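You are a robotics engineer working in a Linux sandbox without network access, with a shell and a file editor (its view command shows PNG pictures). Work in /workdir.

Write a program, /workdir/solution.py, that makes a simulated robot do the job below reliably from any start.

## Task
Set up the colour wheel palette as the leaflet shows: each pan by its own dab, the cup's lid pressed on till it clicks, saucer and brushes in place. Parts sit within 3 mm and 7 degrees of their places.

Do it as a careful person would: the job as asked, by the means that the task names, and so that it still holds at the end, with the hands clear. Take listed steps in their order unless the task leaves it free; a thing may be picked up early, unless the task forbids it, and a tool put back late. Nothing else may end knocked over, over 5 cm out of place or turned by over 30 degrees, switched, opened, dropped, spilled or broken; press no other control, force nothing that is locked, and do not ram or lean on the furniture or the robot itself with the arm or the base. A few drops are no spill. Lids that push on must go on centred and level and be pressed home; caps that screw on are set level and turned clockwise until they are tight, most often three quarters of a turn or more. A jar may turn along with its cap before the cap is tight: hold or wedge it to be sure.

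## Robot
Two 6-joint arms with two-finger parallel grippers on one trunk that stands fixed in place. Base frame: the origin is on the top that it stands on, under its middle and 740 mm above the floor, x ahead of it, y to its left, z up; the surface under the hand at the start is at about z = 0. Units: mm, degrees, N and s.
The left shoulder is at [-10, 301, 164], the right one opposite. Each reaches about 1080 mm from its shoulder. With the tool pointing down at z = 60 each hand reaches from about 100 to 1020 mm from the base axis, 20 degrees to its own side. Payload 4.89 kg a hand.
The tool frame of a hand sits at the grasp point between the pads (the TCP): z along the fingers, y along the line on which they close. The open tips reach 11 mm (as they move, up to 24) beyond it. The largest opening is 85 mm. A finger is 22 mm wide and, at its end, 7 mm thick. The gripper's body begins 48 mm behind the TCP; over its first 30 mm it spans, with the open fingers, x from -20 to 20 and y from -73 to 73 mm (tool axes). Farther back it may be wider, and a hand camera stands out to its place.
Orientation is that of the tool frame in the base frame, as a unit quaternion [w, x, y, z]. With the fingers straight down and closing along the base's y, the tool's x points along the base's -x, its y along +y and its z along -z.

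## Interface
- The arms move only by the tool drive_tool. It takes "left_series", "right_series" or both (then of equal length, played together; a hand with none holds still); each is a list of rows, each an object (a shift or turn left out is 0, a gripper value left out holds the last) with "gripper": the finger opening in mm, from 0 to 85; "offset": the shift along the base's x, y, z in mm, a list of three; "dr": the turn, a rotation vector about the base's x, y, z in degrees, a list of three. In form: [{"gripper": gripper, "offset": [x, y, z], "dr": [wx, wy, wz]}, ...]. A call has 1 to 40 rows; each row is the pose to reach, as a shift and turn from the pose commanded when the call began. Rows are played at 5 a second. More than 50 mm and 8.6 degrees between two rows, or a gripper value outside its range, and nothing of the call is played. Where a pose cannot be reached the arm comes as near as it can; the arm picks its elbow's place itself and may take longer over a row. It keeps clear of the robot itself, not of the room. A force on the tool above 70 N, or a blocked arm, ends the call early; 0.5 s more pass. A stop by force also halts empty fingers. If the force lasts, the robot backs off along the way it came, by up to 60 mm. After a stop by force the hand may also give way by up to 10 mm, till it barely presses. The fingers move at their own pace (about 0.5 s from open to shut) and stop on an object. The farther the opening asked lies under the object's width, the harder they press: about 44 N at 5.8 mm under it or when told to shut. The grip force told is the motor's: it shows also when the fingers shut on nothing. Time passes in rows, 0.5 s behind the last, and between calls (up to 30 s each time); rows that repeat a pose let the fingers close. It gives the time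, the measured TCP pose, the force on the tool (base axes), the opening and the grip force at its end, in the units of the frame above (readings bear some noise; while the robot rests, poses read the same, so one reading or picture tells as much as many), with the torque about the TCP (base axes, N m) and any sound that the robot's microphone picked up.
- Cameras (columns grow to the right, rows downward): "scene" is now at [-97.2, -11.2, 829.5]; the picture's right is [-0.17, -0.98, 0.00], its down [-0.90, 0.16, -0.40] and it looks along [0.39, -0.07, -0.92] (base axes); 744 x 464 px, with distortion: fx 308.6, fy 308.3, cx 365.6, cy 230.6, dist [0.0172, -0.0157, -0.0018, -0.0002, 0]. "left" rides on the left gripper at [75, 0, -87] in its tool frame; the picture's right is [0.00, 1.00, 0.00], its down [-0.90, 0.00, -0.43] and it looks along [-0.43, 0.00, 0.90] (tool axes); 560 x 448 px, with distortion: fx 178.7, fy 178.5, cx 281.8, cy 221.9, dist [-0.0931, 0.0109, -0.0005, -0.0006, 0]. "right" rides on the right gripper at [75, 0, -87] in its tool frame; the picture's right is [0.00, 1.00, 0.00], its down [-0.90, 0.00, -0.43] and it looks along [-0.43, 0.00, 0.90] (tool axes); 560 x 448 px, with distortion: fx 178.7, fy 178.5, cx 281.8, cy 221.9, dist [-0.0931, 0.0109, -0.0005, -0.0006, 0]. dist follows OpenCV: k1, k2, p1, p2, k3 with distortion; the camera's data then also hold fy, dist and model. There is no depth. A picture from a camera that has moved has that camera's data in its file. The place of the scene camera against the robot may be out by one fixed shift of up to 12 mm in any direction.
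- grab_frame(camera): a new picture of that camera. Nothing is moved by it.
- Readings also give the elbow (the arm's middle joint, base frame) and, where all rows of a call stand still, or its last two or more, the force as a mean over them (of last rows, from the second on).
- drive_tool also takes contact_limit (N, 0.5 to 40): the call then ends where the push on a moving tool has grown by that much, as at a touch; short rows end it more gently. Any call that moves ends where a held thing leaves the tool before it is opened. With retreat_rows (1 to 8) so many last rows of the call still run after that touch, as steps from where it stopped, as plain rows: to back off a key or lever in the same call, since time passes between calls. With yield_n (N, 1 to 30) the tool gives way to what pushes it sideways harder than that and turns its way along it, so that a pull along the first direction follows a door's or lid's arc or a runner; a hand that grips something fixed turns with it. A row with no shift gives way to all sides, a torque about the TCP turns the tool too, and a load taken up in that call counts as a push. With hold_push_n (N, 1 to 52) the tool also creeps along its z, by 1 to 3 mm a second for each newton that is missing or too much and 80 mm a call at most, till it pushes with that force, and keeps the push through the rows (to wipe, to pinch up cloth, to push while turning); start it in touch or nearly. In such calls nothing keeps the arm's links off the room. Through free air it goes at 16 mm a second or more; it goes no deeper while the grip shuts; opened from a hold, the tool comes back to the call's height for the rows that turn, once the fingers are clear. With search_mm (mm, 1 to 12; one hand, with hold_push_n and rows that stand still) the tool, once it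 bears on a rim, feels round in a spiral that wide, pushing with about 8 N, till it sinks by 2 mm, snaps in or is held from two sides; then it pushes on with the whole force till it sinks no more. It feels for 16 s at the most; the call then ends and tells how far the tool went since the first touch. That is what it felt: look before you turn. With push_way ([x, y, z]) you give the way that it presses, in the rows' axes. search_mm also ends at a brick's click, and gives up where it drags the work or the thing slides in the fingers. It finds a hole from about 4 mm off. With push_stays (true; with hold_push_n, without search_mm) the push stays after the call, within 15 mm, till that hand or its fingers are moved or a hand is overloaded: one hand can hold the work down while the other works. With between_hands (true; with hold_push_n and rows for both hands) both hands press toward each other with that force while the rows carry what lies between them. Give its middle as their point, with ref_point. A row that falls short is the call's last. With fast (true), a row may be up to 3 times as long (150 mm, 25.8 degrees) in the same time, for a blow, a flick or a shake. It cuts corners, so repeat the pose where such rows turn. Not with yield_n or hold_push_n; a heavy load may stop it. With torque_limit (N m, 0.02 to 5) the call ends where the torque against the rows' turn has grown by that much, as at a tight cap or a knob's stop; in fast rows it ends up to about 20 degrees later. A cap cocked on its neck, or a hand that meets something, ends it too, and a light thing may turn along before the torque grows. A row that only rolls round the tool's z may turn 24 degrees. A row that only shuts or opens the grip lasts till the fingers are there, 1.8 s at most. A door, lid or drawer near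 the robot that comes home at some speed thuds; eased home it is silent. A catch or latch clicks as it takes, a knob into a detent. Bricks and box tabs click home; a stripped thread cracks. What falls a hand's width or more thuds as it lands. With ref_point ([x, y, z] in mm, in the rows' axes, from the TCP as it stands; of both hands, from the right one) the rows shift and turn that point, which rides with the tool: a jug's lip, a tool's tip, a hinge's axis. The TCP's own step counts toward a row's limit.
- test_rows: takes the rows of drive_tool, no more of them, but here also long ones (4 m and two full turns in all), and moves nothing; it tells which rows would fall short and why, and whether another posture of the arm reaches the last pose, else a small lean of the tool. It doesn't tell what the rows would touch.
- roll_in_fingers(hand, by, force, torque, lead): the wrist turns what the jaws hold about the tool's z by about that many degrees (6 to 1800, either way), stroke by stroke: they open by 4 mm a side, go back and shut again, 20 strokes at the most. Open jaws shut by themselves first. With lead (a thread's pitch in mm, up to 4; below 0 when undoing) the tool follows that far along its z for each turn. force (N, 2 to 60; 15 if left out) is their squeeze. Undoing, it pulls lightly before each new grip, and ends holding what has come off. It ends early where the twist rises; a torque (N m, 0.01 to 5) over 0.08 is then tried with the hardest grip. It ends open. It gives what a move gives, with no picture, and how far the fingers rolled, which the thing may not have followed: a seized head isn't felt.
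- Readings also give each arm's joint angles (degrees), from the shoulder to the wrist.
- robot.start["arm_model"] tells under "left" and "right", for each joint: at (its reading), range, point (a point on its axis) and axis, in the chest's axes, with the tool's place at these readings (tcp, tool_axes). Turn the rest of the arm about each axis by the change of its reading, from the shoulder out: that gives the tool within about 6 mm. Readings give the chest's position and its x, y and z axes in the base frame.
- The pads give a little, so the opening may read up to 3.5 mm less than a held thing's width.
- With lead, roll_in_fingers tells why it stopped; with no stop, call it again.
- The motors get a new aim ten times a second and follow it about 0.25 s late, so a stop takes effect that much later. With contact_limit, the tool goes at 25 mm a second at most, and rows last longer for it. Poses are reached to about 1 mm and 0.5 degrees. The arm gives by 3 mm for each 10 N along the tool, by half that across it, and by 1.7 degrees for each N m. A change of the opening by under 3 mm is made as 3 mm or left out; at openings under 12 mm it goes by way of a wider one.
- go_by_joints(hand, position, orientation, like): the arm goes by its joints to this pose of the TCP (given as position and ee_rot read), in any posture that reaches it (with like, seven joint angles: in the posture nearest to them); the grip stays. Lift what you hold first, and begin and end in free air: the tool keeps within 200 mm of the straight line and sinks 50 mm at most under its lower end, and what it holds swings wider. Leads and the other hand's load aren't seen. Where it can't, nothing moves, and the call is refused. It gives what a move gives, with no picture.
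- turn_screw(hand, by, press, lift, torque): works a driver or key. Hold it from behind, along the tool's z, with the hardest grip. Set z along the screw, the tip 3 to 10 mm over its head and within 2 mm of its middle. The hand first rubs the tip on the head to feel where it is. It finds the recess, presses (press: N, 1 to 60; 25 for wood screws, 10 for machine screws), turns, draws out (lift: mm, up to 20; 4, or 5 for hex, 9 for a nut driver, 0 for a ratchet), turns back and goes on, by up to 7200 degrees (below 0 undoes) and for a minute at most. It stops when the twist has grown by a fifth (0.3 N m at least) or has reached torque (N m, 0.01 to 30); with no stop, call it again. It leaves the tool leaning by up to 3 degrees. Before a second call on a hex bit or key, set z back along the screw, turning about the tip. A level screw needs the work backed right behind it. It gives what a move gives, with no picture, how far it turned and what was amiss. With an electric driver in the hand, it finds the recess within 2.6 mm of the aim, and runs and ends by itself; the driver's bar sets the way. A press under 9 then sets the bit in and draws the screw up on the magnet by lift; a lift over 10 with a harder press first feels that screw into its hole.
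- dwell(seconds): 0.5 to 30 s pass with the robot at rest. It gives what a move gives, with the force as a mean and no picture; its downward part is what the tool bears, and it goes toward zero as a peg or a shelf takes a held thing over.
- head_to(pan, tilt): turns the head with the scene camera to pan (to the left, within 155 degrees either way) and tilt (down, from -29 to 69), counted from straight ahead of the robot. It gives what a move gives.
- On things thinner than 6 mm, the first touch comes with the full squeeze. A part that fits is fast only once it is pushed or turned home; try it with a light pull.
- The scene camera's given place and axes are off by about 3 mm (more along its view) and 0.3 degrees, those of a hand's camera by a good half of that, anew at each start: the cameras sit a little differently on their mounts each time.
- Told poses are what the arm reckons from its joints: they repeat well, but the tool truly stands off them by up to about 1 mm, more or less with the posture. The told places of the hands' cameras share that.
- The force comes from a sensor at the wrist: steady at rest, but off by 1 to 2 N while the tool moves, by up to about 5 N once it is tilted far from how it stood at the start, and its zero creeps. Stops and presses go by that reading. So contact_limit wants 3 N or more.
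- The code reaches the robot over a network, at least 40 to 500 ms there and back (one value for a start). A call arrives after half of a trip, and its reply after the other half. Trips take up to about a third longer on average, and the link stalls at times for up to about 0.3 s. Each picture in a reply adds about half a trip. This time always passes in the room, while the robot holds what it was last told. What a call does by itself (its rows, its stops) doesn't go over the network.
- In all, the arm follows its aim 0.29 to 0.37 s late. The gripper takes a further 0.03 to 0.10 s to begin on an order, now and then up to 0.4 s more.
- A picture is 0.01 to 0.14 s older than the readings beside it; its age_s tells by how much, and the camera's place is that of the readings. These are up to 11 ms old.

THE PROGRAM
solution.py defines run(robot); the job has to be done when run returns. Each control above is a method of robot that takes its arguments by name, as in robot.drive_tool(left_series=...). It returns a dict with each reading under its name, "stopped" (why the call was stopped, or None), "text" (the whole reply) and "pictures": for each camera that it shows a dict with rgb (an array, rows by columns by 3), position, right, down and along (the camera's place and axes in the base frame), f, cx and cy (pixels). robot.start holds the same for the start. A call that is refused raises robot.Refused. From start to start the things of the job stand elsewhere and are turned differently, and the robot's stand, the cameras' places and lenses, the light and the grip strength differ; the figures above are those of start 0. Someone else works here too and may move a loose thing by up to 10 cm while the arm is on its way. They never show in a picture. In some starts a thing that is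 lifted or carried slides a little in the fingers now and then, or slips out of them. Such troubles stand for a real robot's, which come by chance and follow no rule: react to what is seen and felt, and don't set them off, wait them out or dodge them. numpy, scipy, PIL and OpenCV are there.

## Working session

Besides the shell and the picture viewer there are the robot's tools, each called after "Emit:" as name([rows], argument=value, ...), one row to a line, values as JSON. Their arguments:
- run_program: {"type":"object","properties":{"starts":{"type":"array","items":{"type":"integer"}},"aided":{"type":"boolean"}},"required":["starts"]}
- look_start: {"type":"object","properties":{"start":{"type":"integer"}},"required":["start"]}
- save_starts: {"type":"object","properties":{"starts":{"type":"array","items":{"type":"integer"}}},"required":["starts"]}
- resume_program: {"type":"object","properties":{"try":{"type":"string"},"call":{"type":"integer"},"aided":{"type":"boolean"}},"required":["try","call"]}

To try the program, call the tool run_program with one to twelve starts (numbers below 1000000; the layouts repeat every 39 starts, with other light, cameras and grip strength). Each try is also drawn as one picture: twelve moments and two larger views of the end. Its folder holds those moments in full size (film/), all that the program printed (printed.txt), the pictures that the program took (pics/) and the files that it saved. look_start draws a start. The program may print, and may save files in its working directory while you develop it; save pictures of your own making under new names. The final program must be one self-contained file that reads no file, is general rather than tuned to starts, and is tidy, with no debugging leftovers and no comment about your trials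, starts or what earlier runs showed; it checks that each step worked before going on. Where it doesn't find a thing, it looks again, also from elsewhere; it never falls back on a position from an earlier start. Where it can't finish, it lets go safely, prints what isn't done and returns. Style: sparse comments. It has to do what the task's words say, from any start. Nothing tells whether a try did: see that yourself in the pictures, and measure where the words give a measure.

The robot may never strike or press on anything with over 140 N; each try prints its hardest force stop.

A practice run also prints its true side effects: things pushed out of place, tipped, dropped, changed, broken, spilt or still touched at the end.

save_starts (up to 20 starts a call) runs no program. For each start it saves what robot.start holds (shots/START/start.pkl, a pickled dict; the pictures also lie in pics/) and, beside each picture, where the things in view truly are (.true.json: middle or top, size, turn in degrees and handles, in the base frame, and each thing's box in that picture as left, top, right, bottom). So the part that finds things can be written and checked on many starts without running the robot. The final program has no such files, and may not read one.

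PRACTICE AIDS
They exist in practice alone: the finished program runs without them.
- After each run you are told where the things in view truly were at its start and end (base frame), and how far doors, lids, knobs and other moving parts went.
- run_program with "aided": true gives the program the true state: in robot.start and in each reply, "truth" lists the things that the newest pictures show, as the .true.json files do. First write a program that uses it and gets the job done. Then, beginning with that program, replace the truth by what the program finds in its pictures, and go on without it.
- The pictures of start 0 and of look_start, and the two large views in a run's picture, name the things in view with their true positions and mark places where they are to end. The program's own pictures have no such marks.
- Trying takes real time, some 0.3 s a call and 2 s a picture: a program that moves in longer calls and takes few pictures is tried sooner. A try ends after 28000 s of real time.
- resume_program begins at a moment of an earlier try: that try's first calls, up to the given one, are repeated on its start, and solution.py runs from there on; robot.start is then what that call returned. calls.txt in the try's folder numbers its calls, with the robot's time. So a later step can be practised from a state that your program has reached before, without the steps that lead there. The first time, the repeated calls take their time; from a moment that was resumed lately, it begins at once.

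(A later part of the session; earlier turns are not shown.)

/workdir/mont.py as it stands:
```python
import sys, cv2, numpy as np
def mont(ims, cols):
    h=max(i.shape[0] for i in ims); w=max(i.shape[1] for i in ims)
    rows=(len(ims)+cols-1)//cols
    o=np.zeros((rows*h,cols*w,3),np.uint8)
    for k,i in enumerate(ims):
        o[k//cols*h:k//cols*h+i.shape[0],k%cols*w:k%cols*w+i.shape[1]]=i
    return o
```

```bash
cd /workdir; cat src/b_parts.py
```

```text
# ---------------------------------------------------------------- the parts

MAT = 6.
WIDE, NARROW = (7, 5, 3, 2, 1, 1), (4, 3, 2, 1, 1)


def silhouette(view, T, solid, spacing=2.2):
    """Points of a convex solid (in its own frame) on its outline in the view, with the outward image normals."""
    uv = view.project(apply(T, solid))
    order = cv2.convexHull(uv.astype(np.float32), returnPoints=False)[:, 0]
    order = np.r_[order, order[0]]
    length = np.r_[0, np.cumsum(norm(np.diff(uv[order], axis=0)))]
    count = int(np.clip(length[-1] / spacing, 24, 70))
    at = np.interp((np.arange(count) + .5) / count * length[-1], length, np.arange(len(order)))
    below = np.minimum(at.astype(int), len(order) - 2)
    a, b, t = order[below], order[below + 1], (at - below)[:, None]
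    normals = unit(uv[b] - uv[a])[:, ::-1] * [1, -1]
    return solid[a] * (1 - t) + solid[b] * t, normals * np.sign(dot(normals, uv[a] - uv.mean(0)))[:, None]


def moved(T, x, pivot):
    """The pose T, turned by x[3:6] about its point pivot and shifted by x[:3]."""
    R = rotation(x[3:6]) @ T[:3, :3]
    return frame(apply(T, pivot) + x[:3] - R @ pivot, R)


def leaving(colour):
    """Rates steps out of a patch of that colour, whether lit or shaded."""
    own = tint(colour)

    def slope(inner, outer):
        before, after, lighter = norm(tint(inner) - own), norm(tint(outer) - own), whitening(inner, outer)
        step = np.maximum(lighter, -lighter / 2) + 3 * (after - before)
        return step / (1 + (before / (.04 + .35 * norm(own))) ** 2)

    return slope


def mismatch(looks, paint, spread):
    hue, saturation, lightness = paint
    along, across = looks[:2] @ yawed(hue)[:2, :2]
    return norm(np.array([(along - saturation) / (.012 + .25 * np.clip(along, 0, saturation)),
                          across / (.01 + .07 * saturation), (looks[2] - lightness) / spread]))


def mean_backing(backing):
    return np.nansum(backing) / max(np.isfinite(backing).sum(), 1)


def crisp(slope):
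    """The slope without soft shadow edges, averaged along the outline."""
    def rate(inner, outer):
        steps = slope(inner, outer)
        return cv2.blur(steps - .7 * cv2.blur(steps, (13, 1), borderType=cv2.BORDER_REPLICATE), (1, 3))

    return rate


def best_turns(rate, layers, seens, angles):
    """Rates each top view turned by each angle; gives the best mean rating per cell and the angle that had it."""
    rows, columns = seens[0].shape
    big, maps = int(np.hypot(rows, columns)), []
    for angle in angles:
        turn = cv2.getRotationMatrix2D((columns / 2, rows / 2), angle, 1)
        turn[:, 2] += (big - columns) / 2, (big - rows) / 2
        total = 0
        for image, seen in zip(layers, seens):
            score = rate(cv2.warpAffine(np.float32(image), turn, (big, big)))
            score = cv2.warpAffine(score, turn, (columns, rows), flags=cv2.WARP_INVERSE_MAP)
            total = total + cv2.dilate(score, np.ones((3, 3))) * seen
        maps.append(total / np.maximum(sum(seens), 1.3))
    return cv2.GaussianBlur(np.max(maps, 0), (0, 0), .8), np.array(angles)[np.argmax(maps, 0)]


def spot_rectangles(views, xs, ys, z, half):
    """Rated poses at which the views show an even rectangle of those half sides with sharp, straight edges."""
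    a, b = np.round(np.array(half) / (xs[1] - xs[0])).astype(int)
    kernel = np.array([[-.5, 0, 1, 0, -.5]])

    def size_of(image):
        return np.sqrt(cv2.transform(image * image, np.ones((1, 3))))

    def rate(image):
        ends = cv2.filter2D(cv2.blur(image, (1, 3)), -1, kernel)
        flanks = cv2.filter2D(cv2.blur(image, (3, 1)), -1, kernel.T)
        busy = size_of(ends) + size_of(flanks)
        inside = cv2.blur(busy, (2 * a - 11, max(2 * b - 11, 1))) * 1.3 + .006
        sides = []
        for bend, axis, window, slack, offset in ((ends, 1, (1, 2 * b - 5), (1, 3), a),
                                                  (flanks, 0, (2 * a - 7, 1), (3, 1), b)):
            line = cv2.dilate(size_of(cv2.blur(bend, window)), np.ones(slack))
            clutter = cv2.dilate(cv2.blur(busy, window), np.ones(slack))
            sides += [np.roll(line, s, axis) / (np.roll(clutter, s, axis) + inside) for s in (-offset, offset)]
        return np.sqrt(np.sqrt(np.prod(np.array(sides) + .1, 0))) - .1

    tops, seens = zip(*(view.top_view(xs, ys, z) for view in views))
    best, angles = best_turns(rate, [shades(rgb) for rgb in tops], seens, range(0, 180, 10))
    return [(score, frame([x, y, z], yawed(angles[at]))) for score, x, y, at in peaks(best, xs, ys, 70, 17)]


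class Part:
    """A thing to be placed. Its frame sits in the middle of its underside; pose is None while it is lost."""
    size = solid = balls = lows = None
    seat_turns = range(0, 360, 20)
    radius, squeeze, depth, level_bonus = 0, 4.5, PALETTE_TOP - WELL_FLOOR, .03
    least_slant, pushes, roll_axis = 0, (4, 7), 0

    def __init__(self, name, seat):
        self.name, self.seat, self.size = name, seat, np.array(self.size, float)
        self.pose, self.views, self.lost, self.done = None, [], True, False
        self.misses = []

    def found(self, T, views):
        self.pose, self.views, self.lost = T, list(views), False

    def missed(self):
        self.lost = True
        self.misses.append(self.middle(self.pose)[:2])

    def doubted(self, T):
        """Whether the part was believed to be there twice before, and was not."""
        return sum(norm(self.middle(T)[:2] - miss) < 16 for miss in self.misses) > 1

    @staticmethod
    def upright(T):
        return T[2, 2] > .65

    def middle(self, T):
        return apply(T, UP * self.size[2] / 2)

    def rest(self, T):
        """The frame and the size of the part as it lies: z is the axis that is most nearly up."""
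        k = abs(T[2, :3]).argmax()
        z, x = np.eye(3)[k] * np.sign(T[2, k]), np.eye(3)[int(k == 0)]
        turn = np.c_[x, np.cross(z, x), z]
        size = self.size @ abs(turn)
        return frame(UP * self.size[2] / 2 - z * size[2] / 2, turn), size

    def tilt(self, T):
        return angle_between((T @ self.rest(T)[0])[:3, 2], UP)

    def twist(self, T, other):
        return 0 if self.radius else abs(wrap(heading(T[:3, 0]) - heading(other[:3, 0]), 180))

    def levelled(self, T):
        return moved(T, np.r_[0, 0, 0, swing((T @ self.rest(T)[0])[:3, 2], UP)], self.solid.mean(0))

    def lowest(self, T):
        return (apply(T, self.balls[:, :3])[:, 2] - self.balls[:, 3]).min()

    def blocks(self):
        middle, yaw = self.middle(self.pose), heading((self.pose @ self.rest(self.pose)[0])[:3, 0])
        points, size = apply(self.pose, self.balls[:, :3]), self.balls[0, 3]
        reach = (points - middle) @ yawed(yaw)[:, :2]
        if self.round_now():
            return [block(middle, points[:, 2].max() + size, norm(reach).max() + size)]
        return [block(middle, points[:, 2].max() + size, size, abs(reach).max(0), yaw)]

    def round_now(self):
        return self.radius > 0 and abs(self.pose[2, 2]) > .65

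    def heights(self):
        """How far above its underside the fingertips may be when they grip it as it lies."""
        return self.lows if self.round_now() or not self.radius else (self.radius - 4.5, self.radius - 3)

    @property
    def above(self):
        return self.rest(self.pose)[1][2] - self.heights()[0] + 14

    def grips(self, level):
        """Ways to hold the part as it lies: costs, tool poses in its frame, widths, openings, and which are exact.

        Level 0 holds it nearly straight, 1 leans the hand, and 2 also grips it askew or off its middle.
        """
        rest, size = self.rest(self.pose)
        leans = range(-35, 66, 5) if level else (-16, -8, 0, 8, 16)
        odd = (-1, 0, 1) if level == 2 else [0]
        turns = range(0, 360, (60 if level == 2 else 20) if self.round_now() else 90)
        lean, turn, low, shift, skew, roll = (
            a.ravel() for a in np.meshgrid(leans, turns, self.heights(), odd, odd, odd))
        width, length = np.where(turn % 180 == 0, size[[1, 0], None], size[:2, None])
        sin = np.sin(np.radians(lean))
        R = rotation(np.outer(lean, [0, 1, 0])) @ DOWN
        tip = np.c_[shift * (0 if self.round_now() else np.minimum(.29 * length, 16)) - 11 * sin, 0 * sin,
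                    low - 2 * abs(lean) / 65 + 11 * abs(sin) + 3.6 * abs(roll) - 10]
        wrist = frame(10 * UP, yawed(turn + 16 * skew) @ rotation(np.outer(roll, [12, 0, 0])))
        tools = rest @ wrist @ frame(tip - fingertip(np.minimum(width, 85) - 2)[:, None] * R[:, :, 2], R)
        slant = angle_between(tools[:, :3, 2], -UP)
        righted = (tools[:, 2, :3] @ (rotation(np.outer(range(-35, 66, 5), [0, 1, 0])) @ DOWN)[:, 2].T).max(1)
        askew = (1 - abs(tools[:, self.roll_axis, 1])) * (not self.upright(self.pose))
        cost = (5 * askew + slant / (3 if self.round_now() else 8) + 12 * (1 - righted) + (low - low.min()) / 2
                + 2.5 * abs(shift) + 2 * abs(skew) + 3 * abs(roll))
        exact = (skew == 0) & (roll == 0) & (slant < 47)
        return [a[width < 60] for a in (cost, tools, width, width + 12 + 8 * abs(skew), exact)]

    def awkward(self, T):
        """The cost of being put down in that attitude."""
        tilt = angle_between(T[:3, 2], UP)
        return tilt / 6 if tilt < 28 else 10 + self.tilt(T) / 3 + tilt / 15

    def spot_fallen(self, views, area, ground):
        return []

    def contour(self, view, T):
        return silhouette(view, T, self.solid)

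    def fit(self, views, start, reaches, prior):
        """The pose near start that fits the views, and the outline's backing in each view."""
        pivot = self.solid.mean(0)

        def outline(view, x):
            points, normals = self.contour(view, moved(start, x, pivot))

            def pixels(x):
                return view.project(apply(moved(start, x, pivot), points)) + (x[6] - .4) * normals

            return pixels, normals, view.scale(apply(start, pivot))

        x, backing = fit_edges(views, outline, np.zeros(7), crisp(self.slope(views, start)), reaches,
                               lambda x: np.r_[prior(moved(start, x, pivot)), x[6] * 3])
        return moved(start, x, pivot), backing

    def measure(self, views, start, reaches=WIDE):
        """Fits the part as lying level and as lying tilted; gives the better pose and its backing per view."""
        axis, height, results = self.rest(start)[0][:3, 2], self.middle(start)[2], []
        level_bonus = self.level_bonus if self.upright(start) else .1
        for T, freedom, bonus in ((self.levelled(start), .01, level_bonus), (start, .7, 0)):
            T, backing = self.fit(views, T, reaches,
                                  lambda T: np.r_[(self.middle(T)[2] - height) / 8, T[:2, :3] @ axis / freedom])
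            results.append((np.mean(np.concatenate([[0]] + backing)) + bonus, T, backing))
        _, T, backing = max(results, key=lambda result: result[0])
        return T, np.array([b.mean() if len(b) > 8 else np.nan for b in backing])


class Pan(Part):
    size = (34, 22, 16)
    solid = cuboid((-15.7, 15.7), (-9.7, 9.7), (12.5, 15.5))
    body = cuboid((-17, 17), (-11, 11), (0, 12))
    balls = np.c_[cuboid((-14, 0, 14), (-8, 8), (3, 13)), np.full(12, 3.5)]
    seat_turns, lows = (0, 180), (6, 8, 9.5)

    def __init__(self, colour):
        angle, *self.paint = PAINTS[colour]
        super().__init__(colour + ' pan', frame(R=yawed(angle)) @ frame([72, 0, WELL_FLOOR]))

    def top_face(self, T):
        return self.body[np.argsort(apply(T, self.body)[:, 2])[4:]]

    def contour(self, view, T):
        return silhouette(view, T, self.solid if self.upright(T) else self.top_face(T))

    def colour(self, views, T):
        """The colour of the paint, or of the body's upper face if the pan has fallen over."""
        if self.upright(T):
            points = cuboid(np.linspace(-11, 11, 6), (-5, 0, 5), [15.5])
        else:
            face = self.top_face(T)
            points = np.vstack([face * t + face.mean(0) * (1 - t) for t in (.15, .3, .45, .6)])
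        rgb = seen_colours(views, apply(T, points))
        rgb = rgb[np.argsort(rgb.max(1))][:max((rgb.max(1) < 235).sum(), len(rgb) // 3)]
        return np.median(rgb, 0) if len(rgb) else np.ones(3)

    def slope(self, views, T):
        return leaving(self.colour(views, T)) if self.upright(T) else lambda inner, outer: whitening(outer, inner)

    def looks(self, views, T):
        """Tint of the paint, and its lightness against the surroundings."""
        colour = self.colour(views, T)
        around = seen_colours(views, ring(30) + self.middle(T) * [1, 1, 0] + UP * MAT).mean(1)
        return np.r_[tint(colour), np.log((colour.mean() + 5) / (np.median(np.r_[around, 150]) + 5))]

    def coloured(self, views, T):
        looks = self.looks(views, T)
        if self.upright(T):
            return 1.3 - self.unlike(looks, .45) / 5
        return 1.1 - mismatch(looks, BARE_WHITE, .3) / 6 + (self.paint_edge(views, T) - .3) / 2 * (T[2, 2] > -.7)

    def paint_edge(self, views, T):
        """0 to 1: how well the strip of paint shows beside the wall of a pan that lies on its side."""
        rgb = seen_colours(views, apply(T, cuboid(np.linspace(-12, 12, 9), [9.7 * np.sign(T[2, 1])], (13.5, 14.5))))
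        hue, saturation, lightness = self.paint
        expected = np.r_[2.5 * saturation * yawed(hue)[:2, 0], (lightness - BARE_WHITE[2]) / 3]
        step = (shades(rgb) - shades(self.colour(views, T))) * [1, 1, 1 / 3] / dot(expected, expected)
        along = step @ expected
        return np.clip(along - norm(step * norm(expected) - np.outer(along, unit(expected))), 0, 1).sum() / max(len(rgb), 1)

    def rolled(self, T, roll):
        """The pose in which the pan lies where it is at T, rolled by that much from upright."""
        other = frame(R=yawed(heading(T[:3, 0])) @ rotation([roll, 0, 0]))
        return shifted(other, (self.middle(T) - self.middle(other)) * [1, 1, 0] + (self.lowest(T) - self.lowest(other)) * UP)

    def measure(self, views, start, reaches=WIDE):
        if self.upright(start):
            return Part.measure(self, views, start, reaches)
        starts = [start] + [self.rolled(start, roll) for roll in (0, 90, -90, 180)]
        starts = [T for T in starts if T is start or T[:3, 2] @ start[:3, 2] < .7]
        return max((Part.measure(self, views, T, reaches) for T in starts),
                   key=lambda found: 2 * mean_backing(found[1]) + min(self.coloured(views, found[0]), 1.1))

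    def spot_fallen(self, views, area, ground):
        found = []
        for roll, half, height in ((90, (17, 6.3), 22), (180, (17, 11), 16)):
            turn = frame(R=rotation([roll, 0, 0]))
            for score, face in spot_rectangles(views, *area(1.25), ground + height, half):
                T = face @ turn @ frame(-self.top_face(turn).mean(0))
                found.append((score - mismatch(self.looks(views, T), BARE_WHITE, .3) / 12, T))
        return found

    def unlike(self, looks, spread=.27):
        """How unlike this pan's paint those looks are; about 1 is usual."""
        own = mismatch(looks, self.paint, spread)
        return own + 3 * (min(mismatch(looks, EMPTY_WELL, .17), mismatch(looks, BARE_WHITE, .25)) + 1 < own)


class Round(Part):
    """The cup and the saucer; they are measured by the inner edge of their rims."""

    def __init__(self, name, seat, radius, height, rim, low, hue, saturation):
        self.size, self.radius, self.lows = (2 * radius, 2 * radius, height), radius, (low, low + 3)
        self.hue, self.saturation, self.solid = hue, saturation, ring(rim, height, 40)
        self.balls = np.c_[np.vstack([ring(radius - 4, z, 8) for z in (4, height - 4)]), np.full(16, 4.5)]
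        super().__init__(name, seat)

    def slope(self, views, T):
        return whitening

    def coloured(self, views, T):
        rgb = seen_colours(views, apply(T, ring(19, self.size[2])))
        return hue_match(rgb, self.hue, self.saturation).sum() / max(len(rgb), 1)

    def spot(self, views, area, ground):
        """Rated places where the views show a ring of this part's colour and size."""
        xs, ys = area(2.)
        radius = norm(plane(*[np.arange(-44, 44.1, 2)] * 2, 0))
        band, outside = (radius > 14) & (radius < 24), (radius > 35) & (radius < 44)
        kernel, total, count = band / band.sum() - .6 * outside / outside.sum(), 0, 0
        for view in views:
            rgb, seen = view.top_view(xs, ys, self.size[2] + ground)
            total = total + cv2.filter2D(hue_match(rgb, self.hue, self.saturation) * seen, -1, kernel) * seen
            count = count + seen
        total = total / np.maximum(count, 1.3)
        return [(score, frame([x, y, ground])) for score, x, y, _ in peaks(total, xs, ys, 6, 15)]


class Lid(Round):
    level_bonus, squeeze, depth, pushes = .05, 6, 8, (4, 8, 16)

    def __init__(self):
        super().__init__('lid', frame([0, 0, WELL_FLOOR + 36]), 26.5, 12, 26.8, 2.5, 54, .15)
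        self.solid = np.vstack([ring(26.8, z, 40) for z in (1.5, 11)])

    def slope(self, views, T):
        return lambda inner, outer: 4 * (tint(inner) - tint(outer)) @ yawed(self.hue)[:2, 0]


class Brush(Part):
    size = (12, 12, 140)
    solid = cuboid([0], [0], (22, 92))
    balls = np.c_[cuboid([0], [0], np.linspace(7, 133, 10)), np.full(10, 7.5)]
    radius, lows, squeeze, depth = 6, [73.5], 8, SOCKET_TOP - WELL_FLOOR
    least_slant, roll_axis = 22, 1

    def __init__(self, name, side, red):
        super().__init__(name, frame([123.6, 33.1 * side, WELL_FLOOR]))
        self.red = red

    def awkward(self, T):
        return abs(angle_between(T[:3, 2], UP) - 90) / 3

    def hidden(self, T):
        """How much of the foot is inside a holder."""
        return 22 * (self.upright(T) and T[2, 3] < 20)

    def holder(self):
        return [block(self.pose[:3, 3], 29, 12)] if self.upright(self.pose) else []

    def blocks(self):
        return super().blocks() + self.holder()

    def handle(self, rgb):
        """Grows with a colour's likeness to this brush's handle."""
        return tint(rgb) @ np.float32([3, -3]) if self.red else -np.log(rgb.max(-1) + 15)

    def slope(self, views, T):
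        return lambda inner, outer: self.handle(inner) - self.handle(outer)

    def contour(self, view, T):
        """The flanks of the handle and the fronts of its ends."""
        front = unit(apply(inverse(T), view.origin) * [1, 1, 0])
        side, foot = np.cross(UP, front), self.hidden(T)
        pairs = [(5.4 * s * side + z * UP, s * side) for s in (-1, 1) for z in np.linspace(foot + 12, 86, 14)]
        pairs += [(5 * front * (z > 0) + s * side + z * UP, way * UP)
                  for z, way in ((foot, -1), (92, 1)) for s in (-1.5, 0, 1.5)]
        points, outward = np.array(pairs).transpose(1, 0, 2)
        return points, unit(view.project(apply(T, points + outward)) - view.project(apply(T, points)))

    def evidence(self, views, feet, axis=UP):
        """For each of the feet, how well slanting views show the handle with its ferrule, and a holder round it."""
        total, count, foot = 0, 0, 22 * (axis[2] > .65)
        for view in views:
            ray = view.origin - feet - 100 * axis
            side = unit(np.cross(axis, ray))
            front = np.cross(side, axis)

            def likeness(z, aside=0):
                return self.handle(view.sample(feet + z * axis + aside * side + 5 * front * (aside == 0))[0])

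            flanks = [likeness(z) - np.maximum(likeness(z, -11), likeness(z, 11)) for z in range(foot + 12, 90, 9)]
            ends = np.clip([likeness(85) - likeness(101), likeness(foot + 12) - likeness(foot - 10)], -.3, .5)
            holder = [hue_match(view.sample(feet + 22 * axis + 9 * way)[0], 25, .08) for way in (front, side, -side)]
            weight = view.sample(feet + 60 * axis)[1] * np.clip((angle_between(ray, axis) - 8.5) / 13, 0, 1)
            total = total + weight * np.array([np.clip(flanks, -.3, .5).mean(0) + ends.mean(0), np.mean(holder, 0)])
            count = count + weight
        return total / np.maximum(count, .5)

    def coloured(self, views, T):
        return self.evidence(views, T[None, :3, 3], T[:3, 2])[0, 0] + .1

    def spot(self, views, area, ground):
        xs, ys = area(2.)
        handle, holder = self.evidence(views, plane(xs, ys, MAT))
        score = cv2.GaussianBlur(handle + holder / 2 - .5, (0, 0), .7)
        return [(score, frame([x, y, MAT])) for score, x, y, _ in peaks(score, xs, ys, 6, 10)]

    def spot_fallen(self, views, area, ground):
        def rate(image):
            ridge = np.clip(image - np.maximum(np.roll(image, 5, 0), np.roll(image, -5, 0)), -.3, .5)
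            beyond = np.minimum(*(np.roll(cv2.blur(ridge, (7, 1)), s, 1) for s in (-28, 28)))
            return 2 * cv2.blur(ridge, (43, 1)) - np.maximum(beyond, 0) * 2

        xs, ys = area(2.)
        tops, seens = zip(*(view.top_view(xs, ys, ground + 6) for view in views))
        layers = [np.where(seen, self.handle(rgb), self.handle(np.float32([[150] * 3]))) for rgb, seen in zip(tops, seens)]
        best, angles = best_turns(rate, layers, seens, range(0, 180, 5))
        return [(score, frame([x, y, ground + 6], yawed(angles[at]) @ rotation([0, 90, 0])) @ frame(-46 * UP))
                for score, x, y, at in peaks(best, xs, ys, 12, 20)]

    def tuft(self, views, T):
        """How much the ferrule and the hair stand out where they would be at this pose."""
        total = 0
        for view in views:
            side = unit(np.cross(T[:3, 2], view.origin - apply(T, 110 * UP)))
            line = apply(T, cuboid([0], [0], range(98, 128, 3)))
            rgb, seen = view.sample(line + np.multiply.outer([0, -10, 10], side)[:, None])
            total += (np.minimum(norm(shades(rgb[1:]) - shades(rgb[0])).min(0), .4) * seen[0]).mean()
        return total

    def measure(self, views, start, reaches=WIDE):
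        if not self.upright(start):
            T, backing = Part.measure(self, views, start, (12, 9, *reaches))
            turned = T @ frame(92 * UP, rotation([180, 0, 0]))
            return Part.measure(self, views, turned, reaches) if self.tuft(views, turned) > self.tuft(views, T) else (T, backing)
        T, backing = self.fit(views, start, reaches, lambda T: np.r_[T[2, 3] - start[2, 3], T[:2, 2] * 100])
        slants = [angle_between(view.origin - apply(T, 100 * UP), UP) for view in views]
        return T, np.array([b.mean() if len(b) > 8 and slant > 14 else np.nan for b, slant in zip(backing, slants)])


def leaflet_parts():
    return [Pan(colour) for colour in PAINTS] + [
        Round('cup', frame([0, 0, WELL_FLOOR]), 24, 44, 22.3, 22, -150, .07), Lid(),
        Round('saucer', frame([-136, 0, WELL_FLOOR]), 24, 18, 21, 7.5, 165, .05),
        Brush('quill brush', -1, False), Brush('wash brush', 1, True)]
```

```bash
cd /workdir; cat src/x_dev.py dev.py; cat src/b_view.py src/b_palette.py
```

```text
import pickle, time, traceback
_run = run
ONLY=[];DROP={}
def run(robot):
    LOG=[];f=open('log.txt','w');TR={};J=[]
    np.set_printoptions(precision=1,suppress=True,linewidth=200)
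    TN={'cup':'water cup','lid':'splash lid','saucer':'glazed saucer'}
    def tn(p): return TN.get(p.name,p.name.replace(' pan',' paint pan'))
    def upd(r):
        t=r.get('truth') if isinstance(r,dict) else None
        if isinstance(t,dict): t=t['things']
        for u in t or []: TR[u['name']]=u
    upd(robot.start)
    def w(*a): print(f"{J[0].state['time_s']:6.1f}" if J else '',*a,file=f,flush=True)
    def err(p,T=None):
        T=p.pose if T is None else T;u=TR.get(tn(p))
        if T is None: return 'none'
        s=f"{p.middle(T)} t{angle_between(T[:3,2],UP):.0f}"
        if u: s+=f" err {p.middle(T)-u['centre']} y{0 if p.radius else wrap(heading(T[:3,0])-u['yaw'],180):.0f} truetilt {u['tilt']}"
        return s
    class R:
        Refused=robot.Refused;start=robot.start;n=0
        def __getattr__(s,k):
            def call(**kw):
                R.n+=1;arm=next((a for a in J[0].arms if a.held),None) if J else None
                if k=='drive_tool' and arm and len(kw)==1 and DROP.get(arm.held.name) and TAG[-1].startswith('insert') and len(kw[arm.name+'_series'])>3:
                    lean,frac=DROP[arm.held.name].pop(0);key=arm.name+'_series';rows=kw[key]
                    r=robot.drive_tool(**{key:rows[:max(int(len(rows)*frac),1)]});J[0].state=r
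                    if lean: robot.drive_tool(**{key:[{'offset':[0,0,4.*i],'dr':(arm.pose[:3,1]*lean*i/10).tolist()} for i in range(1,11)]})
                    robot.drive_tool(**{key:[{'gripper':arm.asked+25}]*5});r=robot.drive_tool(**{key:[{'gripper':arm.asked}]*2});r['stopped']='DROPPED'
                else: r=getattr(robot,k)(**kw)
                upd(r)
                if k=='drive_tool':
                    o={a:b for a,b in kw.items() if 'series' not in a};h='left' if 'left_series' in kw else 'right'
                    snd=[l for l in r['text'].split('\n') if 'sound' in l or 'heard' in l or 'click' in l or 'thud' in l or 'went since' in l]
                    if o or r['stopped'] or snd: w(f'   #{R.n}',o,'z',r[h+'_position'][2],'F',r[h+'_contact_force'],'o',r[h+'_opening'],re.sub(r'; the commanded.*|\(\w+ hand\)|stopped in|the force on the tool changed by as much as was asked','',str(r['stopped']))[:110],snd)
                if k=='test_rows' and 'fall short' in r['text']: w('   TEST',r['text'][:160].replace('\n',' '))
                return r
            return call
    R.TR=TR;R.tn=staticmethod(tn)
    init=Job.__init__
    def i2(s,r): init(s,r);J.append(s)
    Job.__init__=i2
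    look=Arm.look
    def l2(s):
        v=look(s);LOG.append(dict(view=dict(v.__dict__,arm=None,rgb=v.rgb.round().clip(0,255).astype(np.uint8)),hand=s.name,tag=TAG[-1],truth=dict(TR),n=R.n,shift=s.camera_shift,white=s.white,palette=J[0].palette,grip=s.grip if s.held else None,poses={p.name:p.pose for p in J[0].parts}));return v
    Arm.look=l2;TAG=['']
    def hook(cls,name,after):
        fn=getattr(cls,name)
        def g(s,*a,**k):
            TAG.append(name+' '+' '.join(x.name for x in a if isinstance(x,Part)))
            try: r=fn(s,*a,**k)
            except Trouble as e:
                if not hasattr(e,'seen'): w('!!',TAG[-1],e)
                e.seen=1;raise
            finally: TAG.pop()
            if after: after(s,r,*a)
            return r
        setattr(cls,name,g)
    last=[None]
    for c in (Part,Brush):
        def mk(fn):
            def m(s,*a):
                r=fn(s,*a);last[0]=r;return r
            return m
        c.measure=mk(c.measure)
    hook(Job,'survey',lambda s,r,*a:w('survey',s.palette_coords(),[x.camera_shift for x in s.arms],'lost',[p.name for p in s.parts if p.lost],*[f'\n      {p.name} {err(p)}' for p in s.parts if not p.done and not p.lost and tn(p) in TR and norm(p.middle(p.pose)-TR[tn(p)]['centre'])>5]))
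    hook(Job,'observe',lambda s,r,p,v:w('  obs',err(p),'b',(last[0][1]*100).round(),'c',round(p.coloured(v[-1:],p.pose),2)))
    hook(Job,'reach_for',lambda s,r,p:w(f'reach #{R.n}',p.name,r[0].name,r[0].coords(p.pose@r[1]),'slant',round(angle_between(r[1][:3,2],-UP)),r[2],r[3]))
    hook(Job,'pick',lambda s,r,p:w('  picked',r[0].reading('opening'),r[0].reading('finger_force'),inverse(r[0].grip)[:3,3]))
    hook(Job,'measure_in_hand',lambda s,r,arm,v:w('  in hand',inverse(arm.grip)[:3,3],err(arm.held,arm.pose@inverse(arm.grip)),'pal',s.palette_coords()))
    hook(Job,'insert',lambda s,r,arm,p:w('  home',(arm.pose@inverse(arm.grip)-s.seat(p))[:3,3]))
    lf=[None];fit=Part.fit
    def f2(s,*a): lf[0]=fit(s,*a);return lf[0]
    Part.fit=f2
    hook(Job,'at_seat',lambda s,r,p,v:w('  SEATED' if r else '  ?seat',p.name,(lf[0][0]-s.seat(p))[:3,3],round(p.twist(lf[0][0],s.seat(p))),round(np.mean(np.r_[lf[0][1][0],0]),2),round(p.coloured([v],lf[0][0]),2),err(p,s.seat(p))))
    hook(Job,'examine',lambda s,r,p,v:w('  EXAM ok' if p.done else '  !!NOT SEATED',p.name,p.middle(last[0][0])-p.middle(s.seat(p)),err(p,last[0][0]),(last[0][1]*100).round(),round(p.coloured(v,last[0][0]),2)))
    for n in ('set_aside','calibrate','overlook','search','track_palette','look_across','confirm','press_lid','review','inspect')+(('confirm_look','circle_palette') if hasattr(Job,'confirm_look') else ()): hook(Job,n,(lambda s,r,*a:w('  aside done')) if n=='set_aside' else (lambda s,r,*a:w('  click',s.clicked)) if n=='press_lid' else (lambda s,r,*a:w(f'  {"review"} done')) if n=='review' else None)
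    if ONLY:
        pl=Job.place
        def p2(s,p):
            if p.name in ONLY: return pl(s,p)
            p.done=True
        Job.place=p2
    try: _run(R())
    except Exception: w(traceback.format_exc());print(traceback.format_exc()[-600:])
    job=J[0]
    for p in job.parts:
        u=TR.get(tn(p));S=job.seat(p)
        if not hasattr(Job,'confirm_look') and u and (norm(p.middle(S)-u['centre'])>2.6 or u['tilt']>4 or (not p.radius and abs(wrap(heading(S[:3,0])-u['yaw'],180))>5)): w('FINAL off',p.name,err(p,S))
    w('END',R.n,time.process_time())
    pickle.dump(LOG,open('log.pkl','wb'))
import glob,pickle,sys,time
for f in ['a_geom','b_view','b_palette','b_parts','c_arm','d_job']: exec(compile(open(f'src/{f}.py').read(),f,'exec'))
from mont import mont
np.set_printoptions(precision=2,suppress=True,linewidth=200)
class FA: pass
def dviews(r):
    L=pickle.load(open(f'runs/{r}/log.pkl','rb'));A={h:FA() for h in ('left','right')};V=[]
    for l in L:
        v=View.__new__(View);v.__dict__.update(l['view']);v.raw=v.rgb;v.rgb=v.rgb.astype(np.float32);a=v.arm=A[l['hand']];a.camera_shift=l['shift'];a.white=l['white']
        v.__dict__.update({k:l[k] for k in ('hand','tag','truth','n','palette','grip','poses')});V.append(v)
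    return V
TN={'cup':'water cup','lid':'splash lid','saucer':'glazed saucer'}
def tname(p): return TN.get(p.name,p.name.replace(' pan',' paint pan'))
PARTS={p.name:p for p in leaflet_parts()}
def crop(v,c3,draw=(),W=250,mm=90,label=''):
    c=v.project(np.array([c3],float))[0];w=int(mm*v.scale(np.array(c3,float)));k=W/w
    im=cv2.resize(cv2.getRectSubPix(v.raw,(w,w),tuple(map(float,c))),(W,W),interpolation=cv2.INTER_CUBIC)
    for col,P in draw:
        for p in v.project(P): cv2.circle(im,tuple(map(int,((p-c+w/2)*k-.5).round())),1,col,-1)
    cv2.putText(im,label or f'{v.n} {v.tag[:14]}',(3,12),0,.4,(0,0,255));return im
def save(ims,cols,f='tmp/a.png'): cv2.imwrite(f,mont(ims,cols)[...,::-1])


# ---------------------------------------------------------------- pictures

def cuboid(xs, ys, zs):
    return np.array([(x, y, z) for x in xs for y in ys for z in zs], float)


def plane(xs, ys, z):
    return np.stack(np.broadcast_arrays(xs[None], ys[:, None], z), -1)


class View:
    """A picture with its camera; arm is the one that carries the camera, if any."""

    def __init__(self, picture, arm=None):
        self.rgb = cv2.GaussianBlur(picture['rgb'].astype(np.float32), (0, 0), .45)
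        u, _, v = np.linalg.svd(np.array([picture[key] for key in ('right', 'down', 'along')], float))
        self.axes, self.place, self.arm = u @ v, np.array(picture['position'], float), arm
        self.focal = np.array([picture['f'], picture.get('fy', picture['f'])])
        self.centre = np.array([picture['cx'], picture['cy']])
        self.dist = np.array(picture.get('dist', [0] * 5), float)
        self.open = np.zeros(self.rgb.shape[:2], np.uint8)
        self.open[3:-3, 3:-3] = 1
        if arm:
            self.tool = arm.pose
            self.mask_fingers(arm.reading('opening'))

    def mask_fingers(self, width):
        tip, half = fingertip(width), width / 2 + 1
        for s in (-1, 1):
            finger = cuboid((-11.5, 11.5), (s * half, s * (half + 7.5)), (tip - 42, tip + .5))
            links = np.array([(18, half + 8, tip - 40), (14, half + 24, tip - 48), (-14, half + 24, tip - 44),
                              (-14, half + 8, tip - 26), (-20, half, tip - 42), (20, half, tip - 42),
                              (16, half + 36, -66), (25, half + 36, -95), (25, 10, -95)]) * [1, s, 1]
            for points in (finger, links):
                self.mask(apply(self.tool, points))
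        self.mask(apply(self.tool, np.vstack([cuboid([12], (-32, 32), [-47]), cuboid([40], (-40, 40), [-92])])))

    def mask(self, points):
        cv2.fillConvexPoly(self.open, cv2.convexHull(self.project(points).round().astype(np.int32)), 0)

    @property
    def origin(self):
        return self.place + self.tool[:3, :3] @ self.arm.camera_shift if self.arm else self.place

    def project(self, points):
        local = (points - self.origin) @ self.axes.T
        xy = local[..., :2] / np.maximum(local[..., 2:], norm(local[..., :2])[..., None] / 3 + 1e-6)
        x, y = xy[..., 0], xy[..., 1]
        r = np.minimum(x * x + y * y, 5)
        k1, k2, p1, p2, k3 = self.dist
        gain = 1 + r * (k1 + r * (k2 + r * k3))
        bent = [x * gain + 2 * p1 * x * y + p2 * (r + 2 * x * x), y * gain + p1 * (r + 2 * y * y) + 2 * p2 * x * y]
        return np.stack(bent, -1) * self.focal + self.centre

    @staticmethod
    def lookup(image, uv, how):
        uv = uv.astype(np.float32)
        flat = uv.reshape(-1, uv.shape[-2], 2)
        return cv2.remap(image, flat, None, how).reshape(uv.shape[:-1] + image.shape[2:])

    def colours(self, uv):
        return self.lookup(self.rgb, uv, cv2.INTER_LINEAR) / np.float32(self.arm.white if self.arm else 1)

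    def sees(self, uv):
        return self.lookup(self.open, uv, cv2.INTER_NEAREST) > 0

    def sample(self, points):
        uv = self.project(points)
        return self.colours(uv), self.sees(uv)

    def scale(self, point):
        """Pixels per mm at that point."""
        return self.focal[0] / norm(point - self.origin)

    def top_view(self, xs, ys, z):
        return self.sample(plane(xs, ys, z))

    def edges(self, uv, normals, reach, slope):
        """Along each normal, the offset and strength of the best edge; slope rates colour steps."""
        steps = np.arange(-reach - 1, reach + 1.01, 1 / 3)
        line = uv[:, None] + steps[None, :, None] * normals[:, None]
        colours = self.colours(line)
        strength = slope(colours[:, :-4], colours[:, 4:])
        steps = steps[2:-2]
        left, middle, right = strength[:, :-2], strength[:, 1:-1], strength[:, 2:]
        tops = np.where((middle >= left) & (middle >= right), middle, 0)
        best = (np.arange(len(uv)), (tops * (1 - .5 * (steps[1:-1] / (reach + 1)) ** 2)).argmax(1))
        curve = np.minimum(left[best] - 2 * middle[best] + right[best], -1e-9)
        offset = steps[1:-1][best[1]] + np.clip((left[best] - right[best]) / curve / 2, -1, 1) / 3
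        seen = self.sees(uv) & self.sees(uv + normals * (offset[:, None] + 1))
        return offset, np.maximum(tops[best], 0), seen


def whitening(inner, outer):
    """How much whiter it gets from the inner colour to the outer one."""
    return (outer.min(-1) - inner.min(-1)) / (inner.mean(-1) + outer.mean(-1) + 30) * 2


def tint(rgb):
    """Colour without its brightness, as two opponent channels."""
    r, g, b = np.moveaxis(rgb / (rgb.sum(-1, keepdims=True) + 25), -1, 0)
    return np.stack([(2 * r - g - b) / 2, (g - b) * .866], -1)


def shades(rgb):
    """Tint and log brightness, weighted so that distances between colours compare."""
    return np.concatenate([2.5 * tint(rgb), np.log(rgb.mean(-1, keepdims=True) + 20)], -1)


def hue_match(rgb, hue, full):
    """0 to 1: how far the colour leans toward the hue (an angle); 1 from the saturation full on."""
    along, across = np.moveaxis(tint(rgb) @ yawed(hue)[:2, :2], -1, 0)
    return np.clip((along - 2 * abs(across)) / full, 0, 1)


def seen_colours(views, points):
    return np.vstack([rgb[seen] for rgb, seen in (view.sample(points) for view in views)])


def peaks(score, xs, ys, count, apart):
    """The highest places of a map as (value, x, y, index), at least apart cells from each other."""
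    score, found = np.array(score, np.float32), []
    for _ in range(count):
        j, i = np.unravel_index(score.argmax(), score.shape)
        found.append((score[j, i], xs[i], ys[j], (j, i)))
        cv2.circle(score, (int(i), int(j)), apart, -9, -1)
    return found


def fit_edges(views, outline, start, slope, reaches, prior, floor=.03):
    """Moves a model until its outlines lie on edges in the views.

    outline(view, x) gives the image normals and a function that maps parameters to the outline's pixels.
    Returns the parameters and, for each view, how well each visible outline point is backed by an edge.
    """
    x = np.array(start, float)
    for reach in reaches:
        matches = []
        for view in views:
            pixels, normals, unit_length = outline(view, x)
            uv = pixels(x)
            span = max(reach * unit_length, 1.4)
            offset, strength, seen = view.edges(uv, normals, span, slope)
            weight = seen * strength / (strength + floor)
            matches.append((pixels, normals, uv + offset[:, None] * normals, weight, seen, span))
        for _ in range(3):
            def misses(x):
                return np.concatenate([dot(m[0](x) - m[2], m[1]) for m in matches] + [prior(x)])

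            miss = misses(x)
            slopes = np.stack([(misses(x + d) - miss) * 100 for d in np.eye(len(x)) / 100], 1)
            weights = np.concatenate([m[3] / (1 + (dot(m[0](x) - m[2], m[1]) * 3.5 / m[5]) ** 2) for m in matches])
            weighted = slopes.T * np.r_[weights, np.ones(len(miss) - len(weights))]
            x = x - np.linalg.solve(weighted @ slopes + .003 * np.eye(len(x)), weighted @ miss)
    return x, [(m[3] * np.exp(-(dot(m[0](x) - m[2], m[1]) / .8) ** 2))[m[4]] for m in matches]


# ---------------------------------------------------------------- the palette

PAINTS = {  # in the leaflet's order: direction on the wheel, hue, saturation, lightness against the surroundings
    'red': (30, 0, .35, -.3), 'orange': (60, 24, .31, -.12), 'yellow': (90, 51, .27, .03),
    'blue': (300, -130, .26, -.27), 'purple': (330, -90, .175, -.27), 'pink': (0, -30, .14, .12),
    'beige': (210, 39, .106, .13), 'green': (240, 116, .205, -.35), 'teal': (270, -178, .21, -.2),
    'grey': (120, -131, .026, -.12), 'black': (150, -127, .01, -.77), 'brown': (180, 19, .165, -.5)}
EMPTY_WELL, BARE_WHITE = (38, .028, -.3), (0, 0., .35)
PALETTE_TOP, WELL_FLOOR, SOCKET_TOP = 15., 9., 36.
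DAB = (99.5, 6.9, 16.3)


def palette_outline():
    """Points and outward normals of the dabs' rims in the palette's frame."""
    circle = ring(1, count=14)
    points = [(circle * [DAB[1], DAB[2], 0] + [DAB[0], 0, PALETTE_TOP]) @ yawed(a).T for a in range(0, 360, 30)]
    normals = [unit(circle * [DAB[2], DAB[1], 0]) @ yawed(a).T for a in range(0, 360, 30)]
    return np.vstack(points), np.vstack(normals)


def flat_pose(x):
    return frame([x[0], x[1], 0], yawed(x[2]))


def spot_palette(view):
    """Rough place and turn of the wheel of dabs, with a score."""
    step = 3.
    xs, ys = np.arange(30, 600, step), np.arange(-480, 420, step)
    rgb, seen = view.top_view(xs, ys, PALETTE_TOP)
    colour = cv2.GaussianBlur(tint(rgb), (0, 0), 1.)
    colour = (colour - cv2.GaussianBlur(colour, (0, 0), 7.)) * seen[..., None]
    maps = []
    for angle, hue, saturation, _ in PAINTS.values():
        if saturation > .13:
            along, across = np.moveaxis(colour @ yawed(hue)[:2, :2], -1, 0)
            match = np.clip((along - abs(across)) / .06, 0, 1).astype(np.float32)
            maps.append((angle, np.pad(cv2.GaussianBlur(match, (0, 0), 1.), 40)))
    best = (0, None)
    for yaw in range(0, 360, 4):
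        total = 0
        for angle, match in maps:
            i, j = 40 + np.round(yawed(yaw + angle)[:2, 0] * DAB[0] / step).astype(int)
            total = total + match[j:j + len(ys), i:i + len(xs)]
        j, i = np.unravel_index(total.argmax(), total.shape)
        if total[j, i] / len(maps) > best[0]:
            best = (total[j, i] / len(maps), np.array([xs[i], ys[j], yaw]))
    return best


def fit_palette(views, start, reaches=(7, 4, 2, 1), arm=None):
    """Refines the palette's (x, y, yaw); given an arm, also where its camera really sits."""
    points, normals = palette_outline()

    def outline(view, x):
        def pixels(x):
            shift = view.tool[:3, :3] @ x[4:] if arm else 0
            return view.project(apply(flat_pose(x), points + x[3] * normals) - shift)

        along = pixels(x + np.eye(len(x))[3]) - pixels(x)
        ahead = view.project(apply(flat_pose(x), points + np.cross(UP, normals)))
        across = unit(ahead - view.project(apply(flat_pose(x), points)))[:, ::-1] * [1, -1]
        return pixels, across * np.sign(dot(across, along))[:, None], view.scale(np.r_[x[:2], 0])

    x, backing = fit_edges(views, outline, np.r_[start, np.zeros(4 if arm else 1)], whitening, reaches,
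                           lambda x: x[3:] * [1, .05, .05, .05][:len(x) - 3], floor=.05)
    return x, np.concatenate(backing)


def white_balance(views, palette):
    """The colour cast of the views, from the brighter unclipped parts of the palette's white hub."""
    hub = apply(palette, np.vstack([ring(radius, PALETTE_TOP, 36) for radius in (33, 40, 47)]))
    rgb = seen_colours(views, hub)
    rgb = rgb[np.argsort(rgb.max(1))][:max((rgb.max(1) < 240).sum(), 20)]
    rgb = rgb[len(rgb) // 2:] + 1
    return np.median(rgb / rgb.mean(1, keepdims=True), 0)
```

```bash
cd /workdir; grep -n -i "stopped\|force\|!!" runs/017_start19/log.txt | cut -c1-220 | head -40; echo; cat runs/017_start19/printed.txt | head -20; ls runs/017_start19
```

```text
17:  92.3    #69 {} z 36.5 F [-1.9, -2.4, -1.1] o 46.0  row 7 : the force on the tool passed its limit at 86 N (the readings are from after the stop) []
18:  94.8    #70 {} z 42.5 F [-1.2, -3.3, -0.4] o 46.0  row 4 : the force on the tool passed its limit at 85 N (the readings are from after the stop) []
20:  96.9 !! pick red pan the fingers met something
46: 168.8 !! insert blue pan stopped on the way: DROPPED
82: 276.3 !! insert quill brush stopped on the way: DROPPED
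108: 366.0 !! insert wash brush stopped on the way: DROPPED
114: 468.9 !! search wash brush not found
120: 491.4   !!NOT SEATED orange pan [-0.5 -0.1 -7.2] [275.8  36.8   9.8] t0 err [ 104.8 -188.2   -1.2] y-20 truetilt 21 [58. 69.] -2.5
125: 496.2   !!NOT SEATED yellow pan [-0.3 -0.2 -8.5] [239.6  44.    8.5] t2 err [-43.4 314.   -5.5] y50 truetilt 0 [66. 58.] -1.83
131: 504.4   !!NOT SEATED purple pan [-0.6  0.2 -8.8] [308.7 -58.1   8.2] t0 err [ 30.7 294.9  -5.8] y7 truetilt 0 [60. 65.] -2.35
136: 513.3   !!NOT SEATED pink pan [-1.1 -0.4 -5. ] [315.4 -23.5  12. ] t16 err [  46.4 -239.5   -2. ] y83 truetilt 0 [47. 46.] -1.26
141: 520.9   !!NOT SEATED beige pan [ 0.5  0.1 -6.8] [185.4 -66.4  10.2] t14 err [-202.6  420.6   -0.8] y52 truetilt 24 [44. 52.] -0.17
146: 524.6   !!NOT SEATED green pan [-0.1  0.4 -8.8] [212.5 -90.7   8.2] t2 err [ -86.5 -376.7   -5.8] y89 truetilt 0 [66. 72.] -2.18
152: 531.9   !!NOT SEATED grey pan [-0.5 -1.6 -6.6] [204.   30.4  10.4] t0 err [ -83.  -131.6   -3.6] y-60 truetilt 0 [48. 59.] -0.37
157: 536.0   !!NOT SEATED black pan [ 0.   0.3 -8.4] [180.2   4.4   8.6] t0 err [   5.2 -162.6   -4.4] y-62 truetilt 15 [49. 68.] 0.13
162: 543.7   !!NOT SEATED brown pan [-1.3  1.1 -6.7] [171.2 -30.6  10.3] t0 err [-48.8 440.4  -3.7] y-63 truetilt 0 [45. 58.] -0.83
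167: 547.2   !!NOT SEATED lid [1.4 3.1 7.6] [245.8 -23.5  58.6] t0 [ 2. 15.] 0.03
172: 551.3   !!NOT SEATED saucer [ 0.4  1.5 -4.9] [109.6 -34.3  13.1] t20 err [-280.4  285.7   -1.9] y0 truetilt 0 [41. 30.] 0.0
181: 573.6   !!NOT SEATED orange pan [-0.6  0.  -7. ] [275.9  36.8  10. ] t0 err [ 104.9 -188.2   -1. ] y-20 truetilt 21 [49. 54.] -2.6
186: 578.3   !!NOT SEATED yellow pan [-0.4 -0.2 -8.4] [239.5  44.    8.6] t2 err [-43.5 314.   -5.4] y49 truetilt 0 [66. 59.] -1.88
192: 586.7   !!NOT SEATED purple pan [-0.6 -0.  -7.9] [308.7 -58.3   9.1] t0 err [ 30.7 294.7  -4.9] y7 truetilt 0 [65. 68.] -2.4
197: 595.7   !!NOT SEATED pink pan [-1.2 -1.6 -4.5] [315.3 -24.7  12.5] t0 err [  46.3 -240.7   -1.5] y84 truetilt 0 [46. 37.] -1.29
202: 603.4   !!NOT SEATED beige pan [-0.2  1.2 -6.5] [184.7 -65.5  10.5] t0 err [-203.3  421.5   -0.5] y52 truetilt 24 [45. 54.] -0.21
207: 607.1   !!NOT SEATED green pan [ 0.1  0.4 -8.9] [212.7 -90.9   8.1] t0 err [ -86.3 -376.9   -5.9] y89 truetilt 0 [65. 72.] -2.15
213: 614.4   !!NOT SEATED grey pan [-0.6 -1.6 -5.6] [204.1  30.5  11.4] t0 err [ -82.9 -131.5   -2.6] y-60 truetilt 0 [45. 56.] -0.44
218: 618.3   !!NOT SEATED black pan [ 0.3  0.6 -8.7] [180.4   4.6   8.3] t4 err [   5.4 -162.4   -4.7] y-62 truetilt 15 [53. 72.] 0.16
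223: 626.0   !!NOT SEATED brown pan [-1.1  0.9 -7.1] [171.5 -30.7   9.9] t0 err [-48.5 440.3  -4.1] y-63 truetilt 0 [41. 53.] -0.88
228: 629.5   !!NOT SEATED lid [ 2.3  7.4 12.5] [246.7 -19.3  63.5] t0 [ 8. 13.] 0.02
233: 633.4   !!NOT SEATED saucer [-0.8  1.8 -5.4] [108.3 -33.9  12.6] t0 err [-281.7  286.1   -2.4] y0 truetilt 0 [23. 25.] 0.0
242: 655.2   !!NOT SEATED orange pan [-0.5 -0.  -7.2] [275.9  36.9   9.8] t0 err [ 104.9 -188.1   -1.2] y-20 truetilt 21 [54. 61.] -2.29
247: 659.8   !!NOT SEATED yellow pan [-0.4 -0.7 -7.9] [239.6  43.3   9.1] t0 err [-43.4 313.3  -4.9] y49 truetilt 0 [62. 46.] -1.93
253: 667.8   !!NOT SEATED purple pan [-0.6  0.1 -8.2] [308.5 -58.4   8.8] t0 err [ 30.5 294.6  -5.2] y7 truetilt 0 [62. 68.] -2.4
258: 676.5   !!NOT SEATED pink pan [-1.1 -0.5 -5.5] [315.4 -23.6  11.5] t12 err [  46.4 -239.6   -2.5] y83 truetilt 0 [49. 40.] -1.15
263: 684.0   !!NOT SEATED beige pan [-0.5  1.1 -7. ] [184.3 -65.5  10. ] t0 err [-203.7  421.5   -1. ] y52 truetilt 24 [38. 61.] -0.16
268: 687.7   !!NOT SEATED green pan [-0.1  0.5 -8.9] [212.8 -90.8   8.1] t2 err [ -86.2 -376.8   -5.9] y89 truetilt 0 [68. 70.] -2.12
274: 694.8   !!NOT SEATED grey pan [-0.5 -1.5 -5.7] [204.2  30.5  11.3] t0 err [ -82.8 -131.5   -2.7] y-60 truetilt 0 [45. 60.] -0.42
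279: 698.7   !!NOT SEATED black pan [ 0.1  0.3 -8.4] [180.2   4.5   8.6] t0 err [   5.2 -162.5   -4.4] y-61 truetilt 15 [51. 70.] 0.13
284: 706.2   !!NOT SEATED brown pan [-1.1  1.  -7. ] [171.9 -30.5  10. ] t0 err [-48.1 440.5  -4. ] y-62 truetilt 0 [43. 55.] -1.04
289: 709.7   !!NOT SEATED lid [ 1.7  7.3 12.8] [246.3 -19.7  63.8] t0 [ 7. 13.] 0.03
294: 713.6   !!NOT SEATED saucer [-1.1  2.  -3.7] [107.7 -33.7  14.3] t21 err [-282.3  286.3   -0.7] y0 truetilt 0 [39. 42.] 0.0

red pan: the fingers met something
blue pan: stopped on the way: DROPPED
quill brush: stopped on the way: DROPPED
wash brush: stopped on the way: DROPPED
wash brush: not found
Not done: orange pan, yellow pan, purple pan, pink pan, beige pan, green pan, grey pan, black pan, brown pan, lid, saucer
calls.txt
film
film.png
log.pkl
log.txt
pics
printed.txt
solution.py
```

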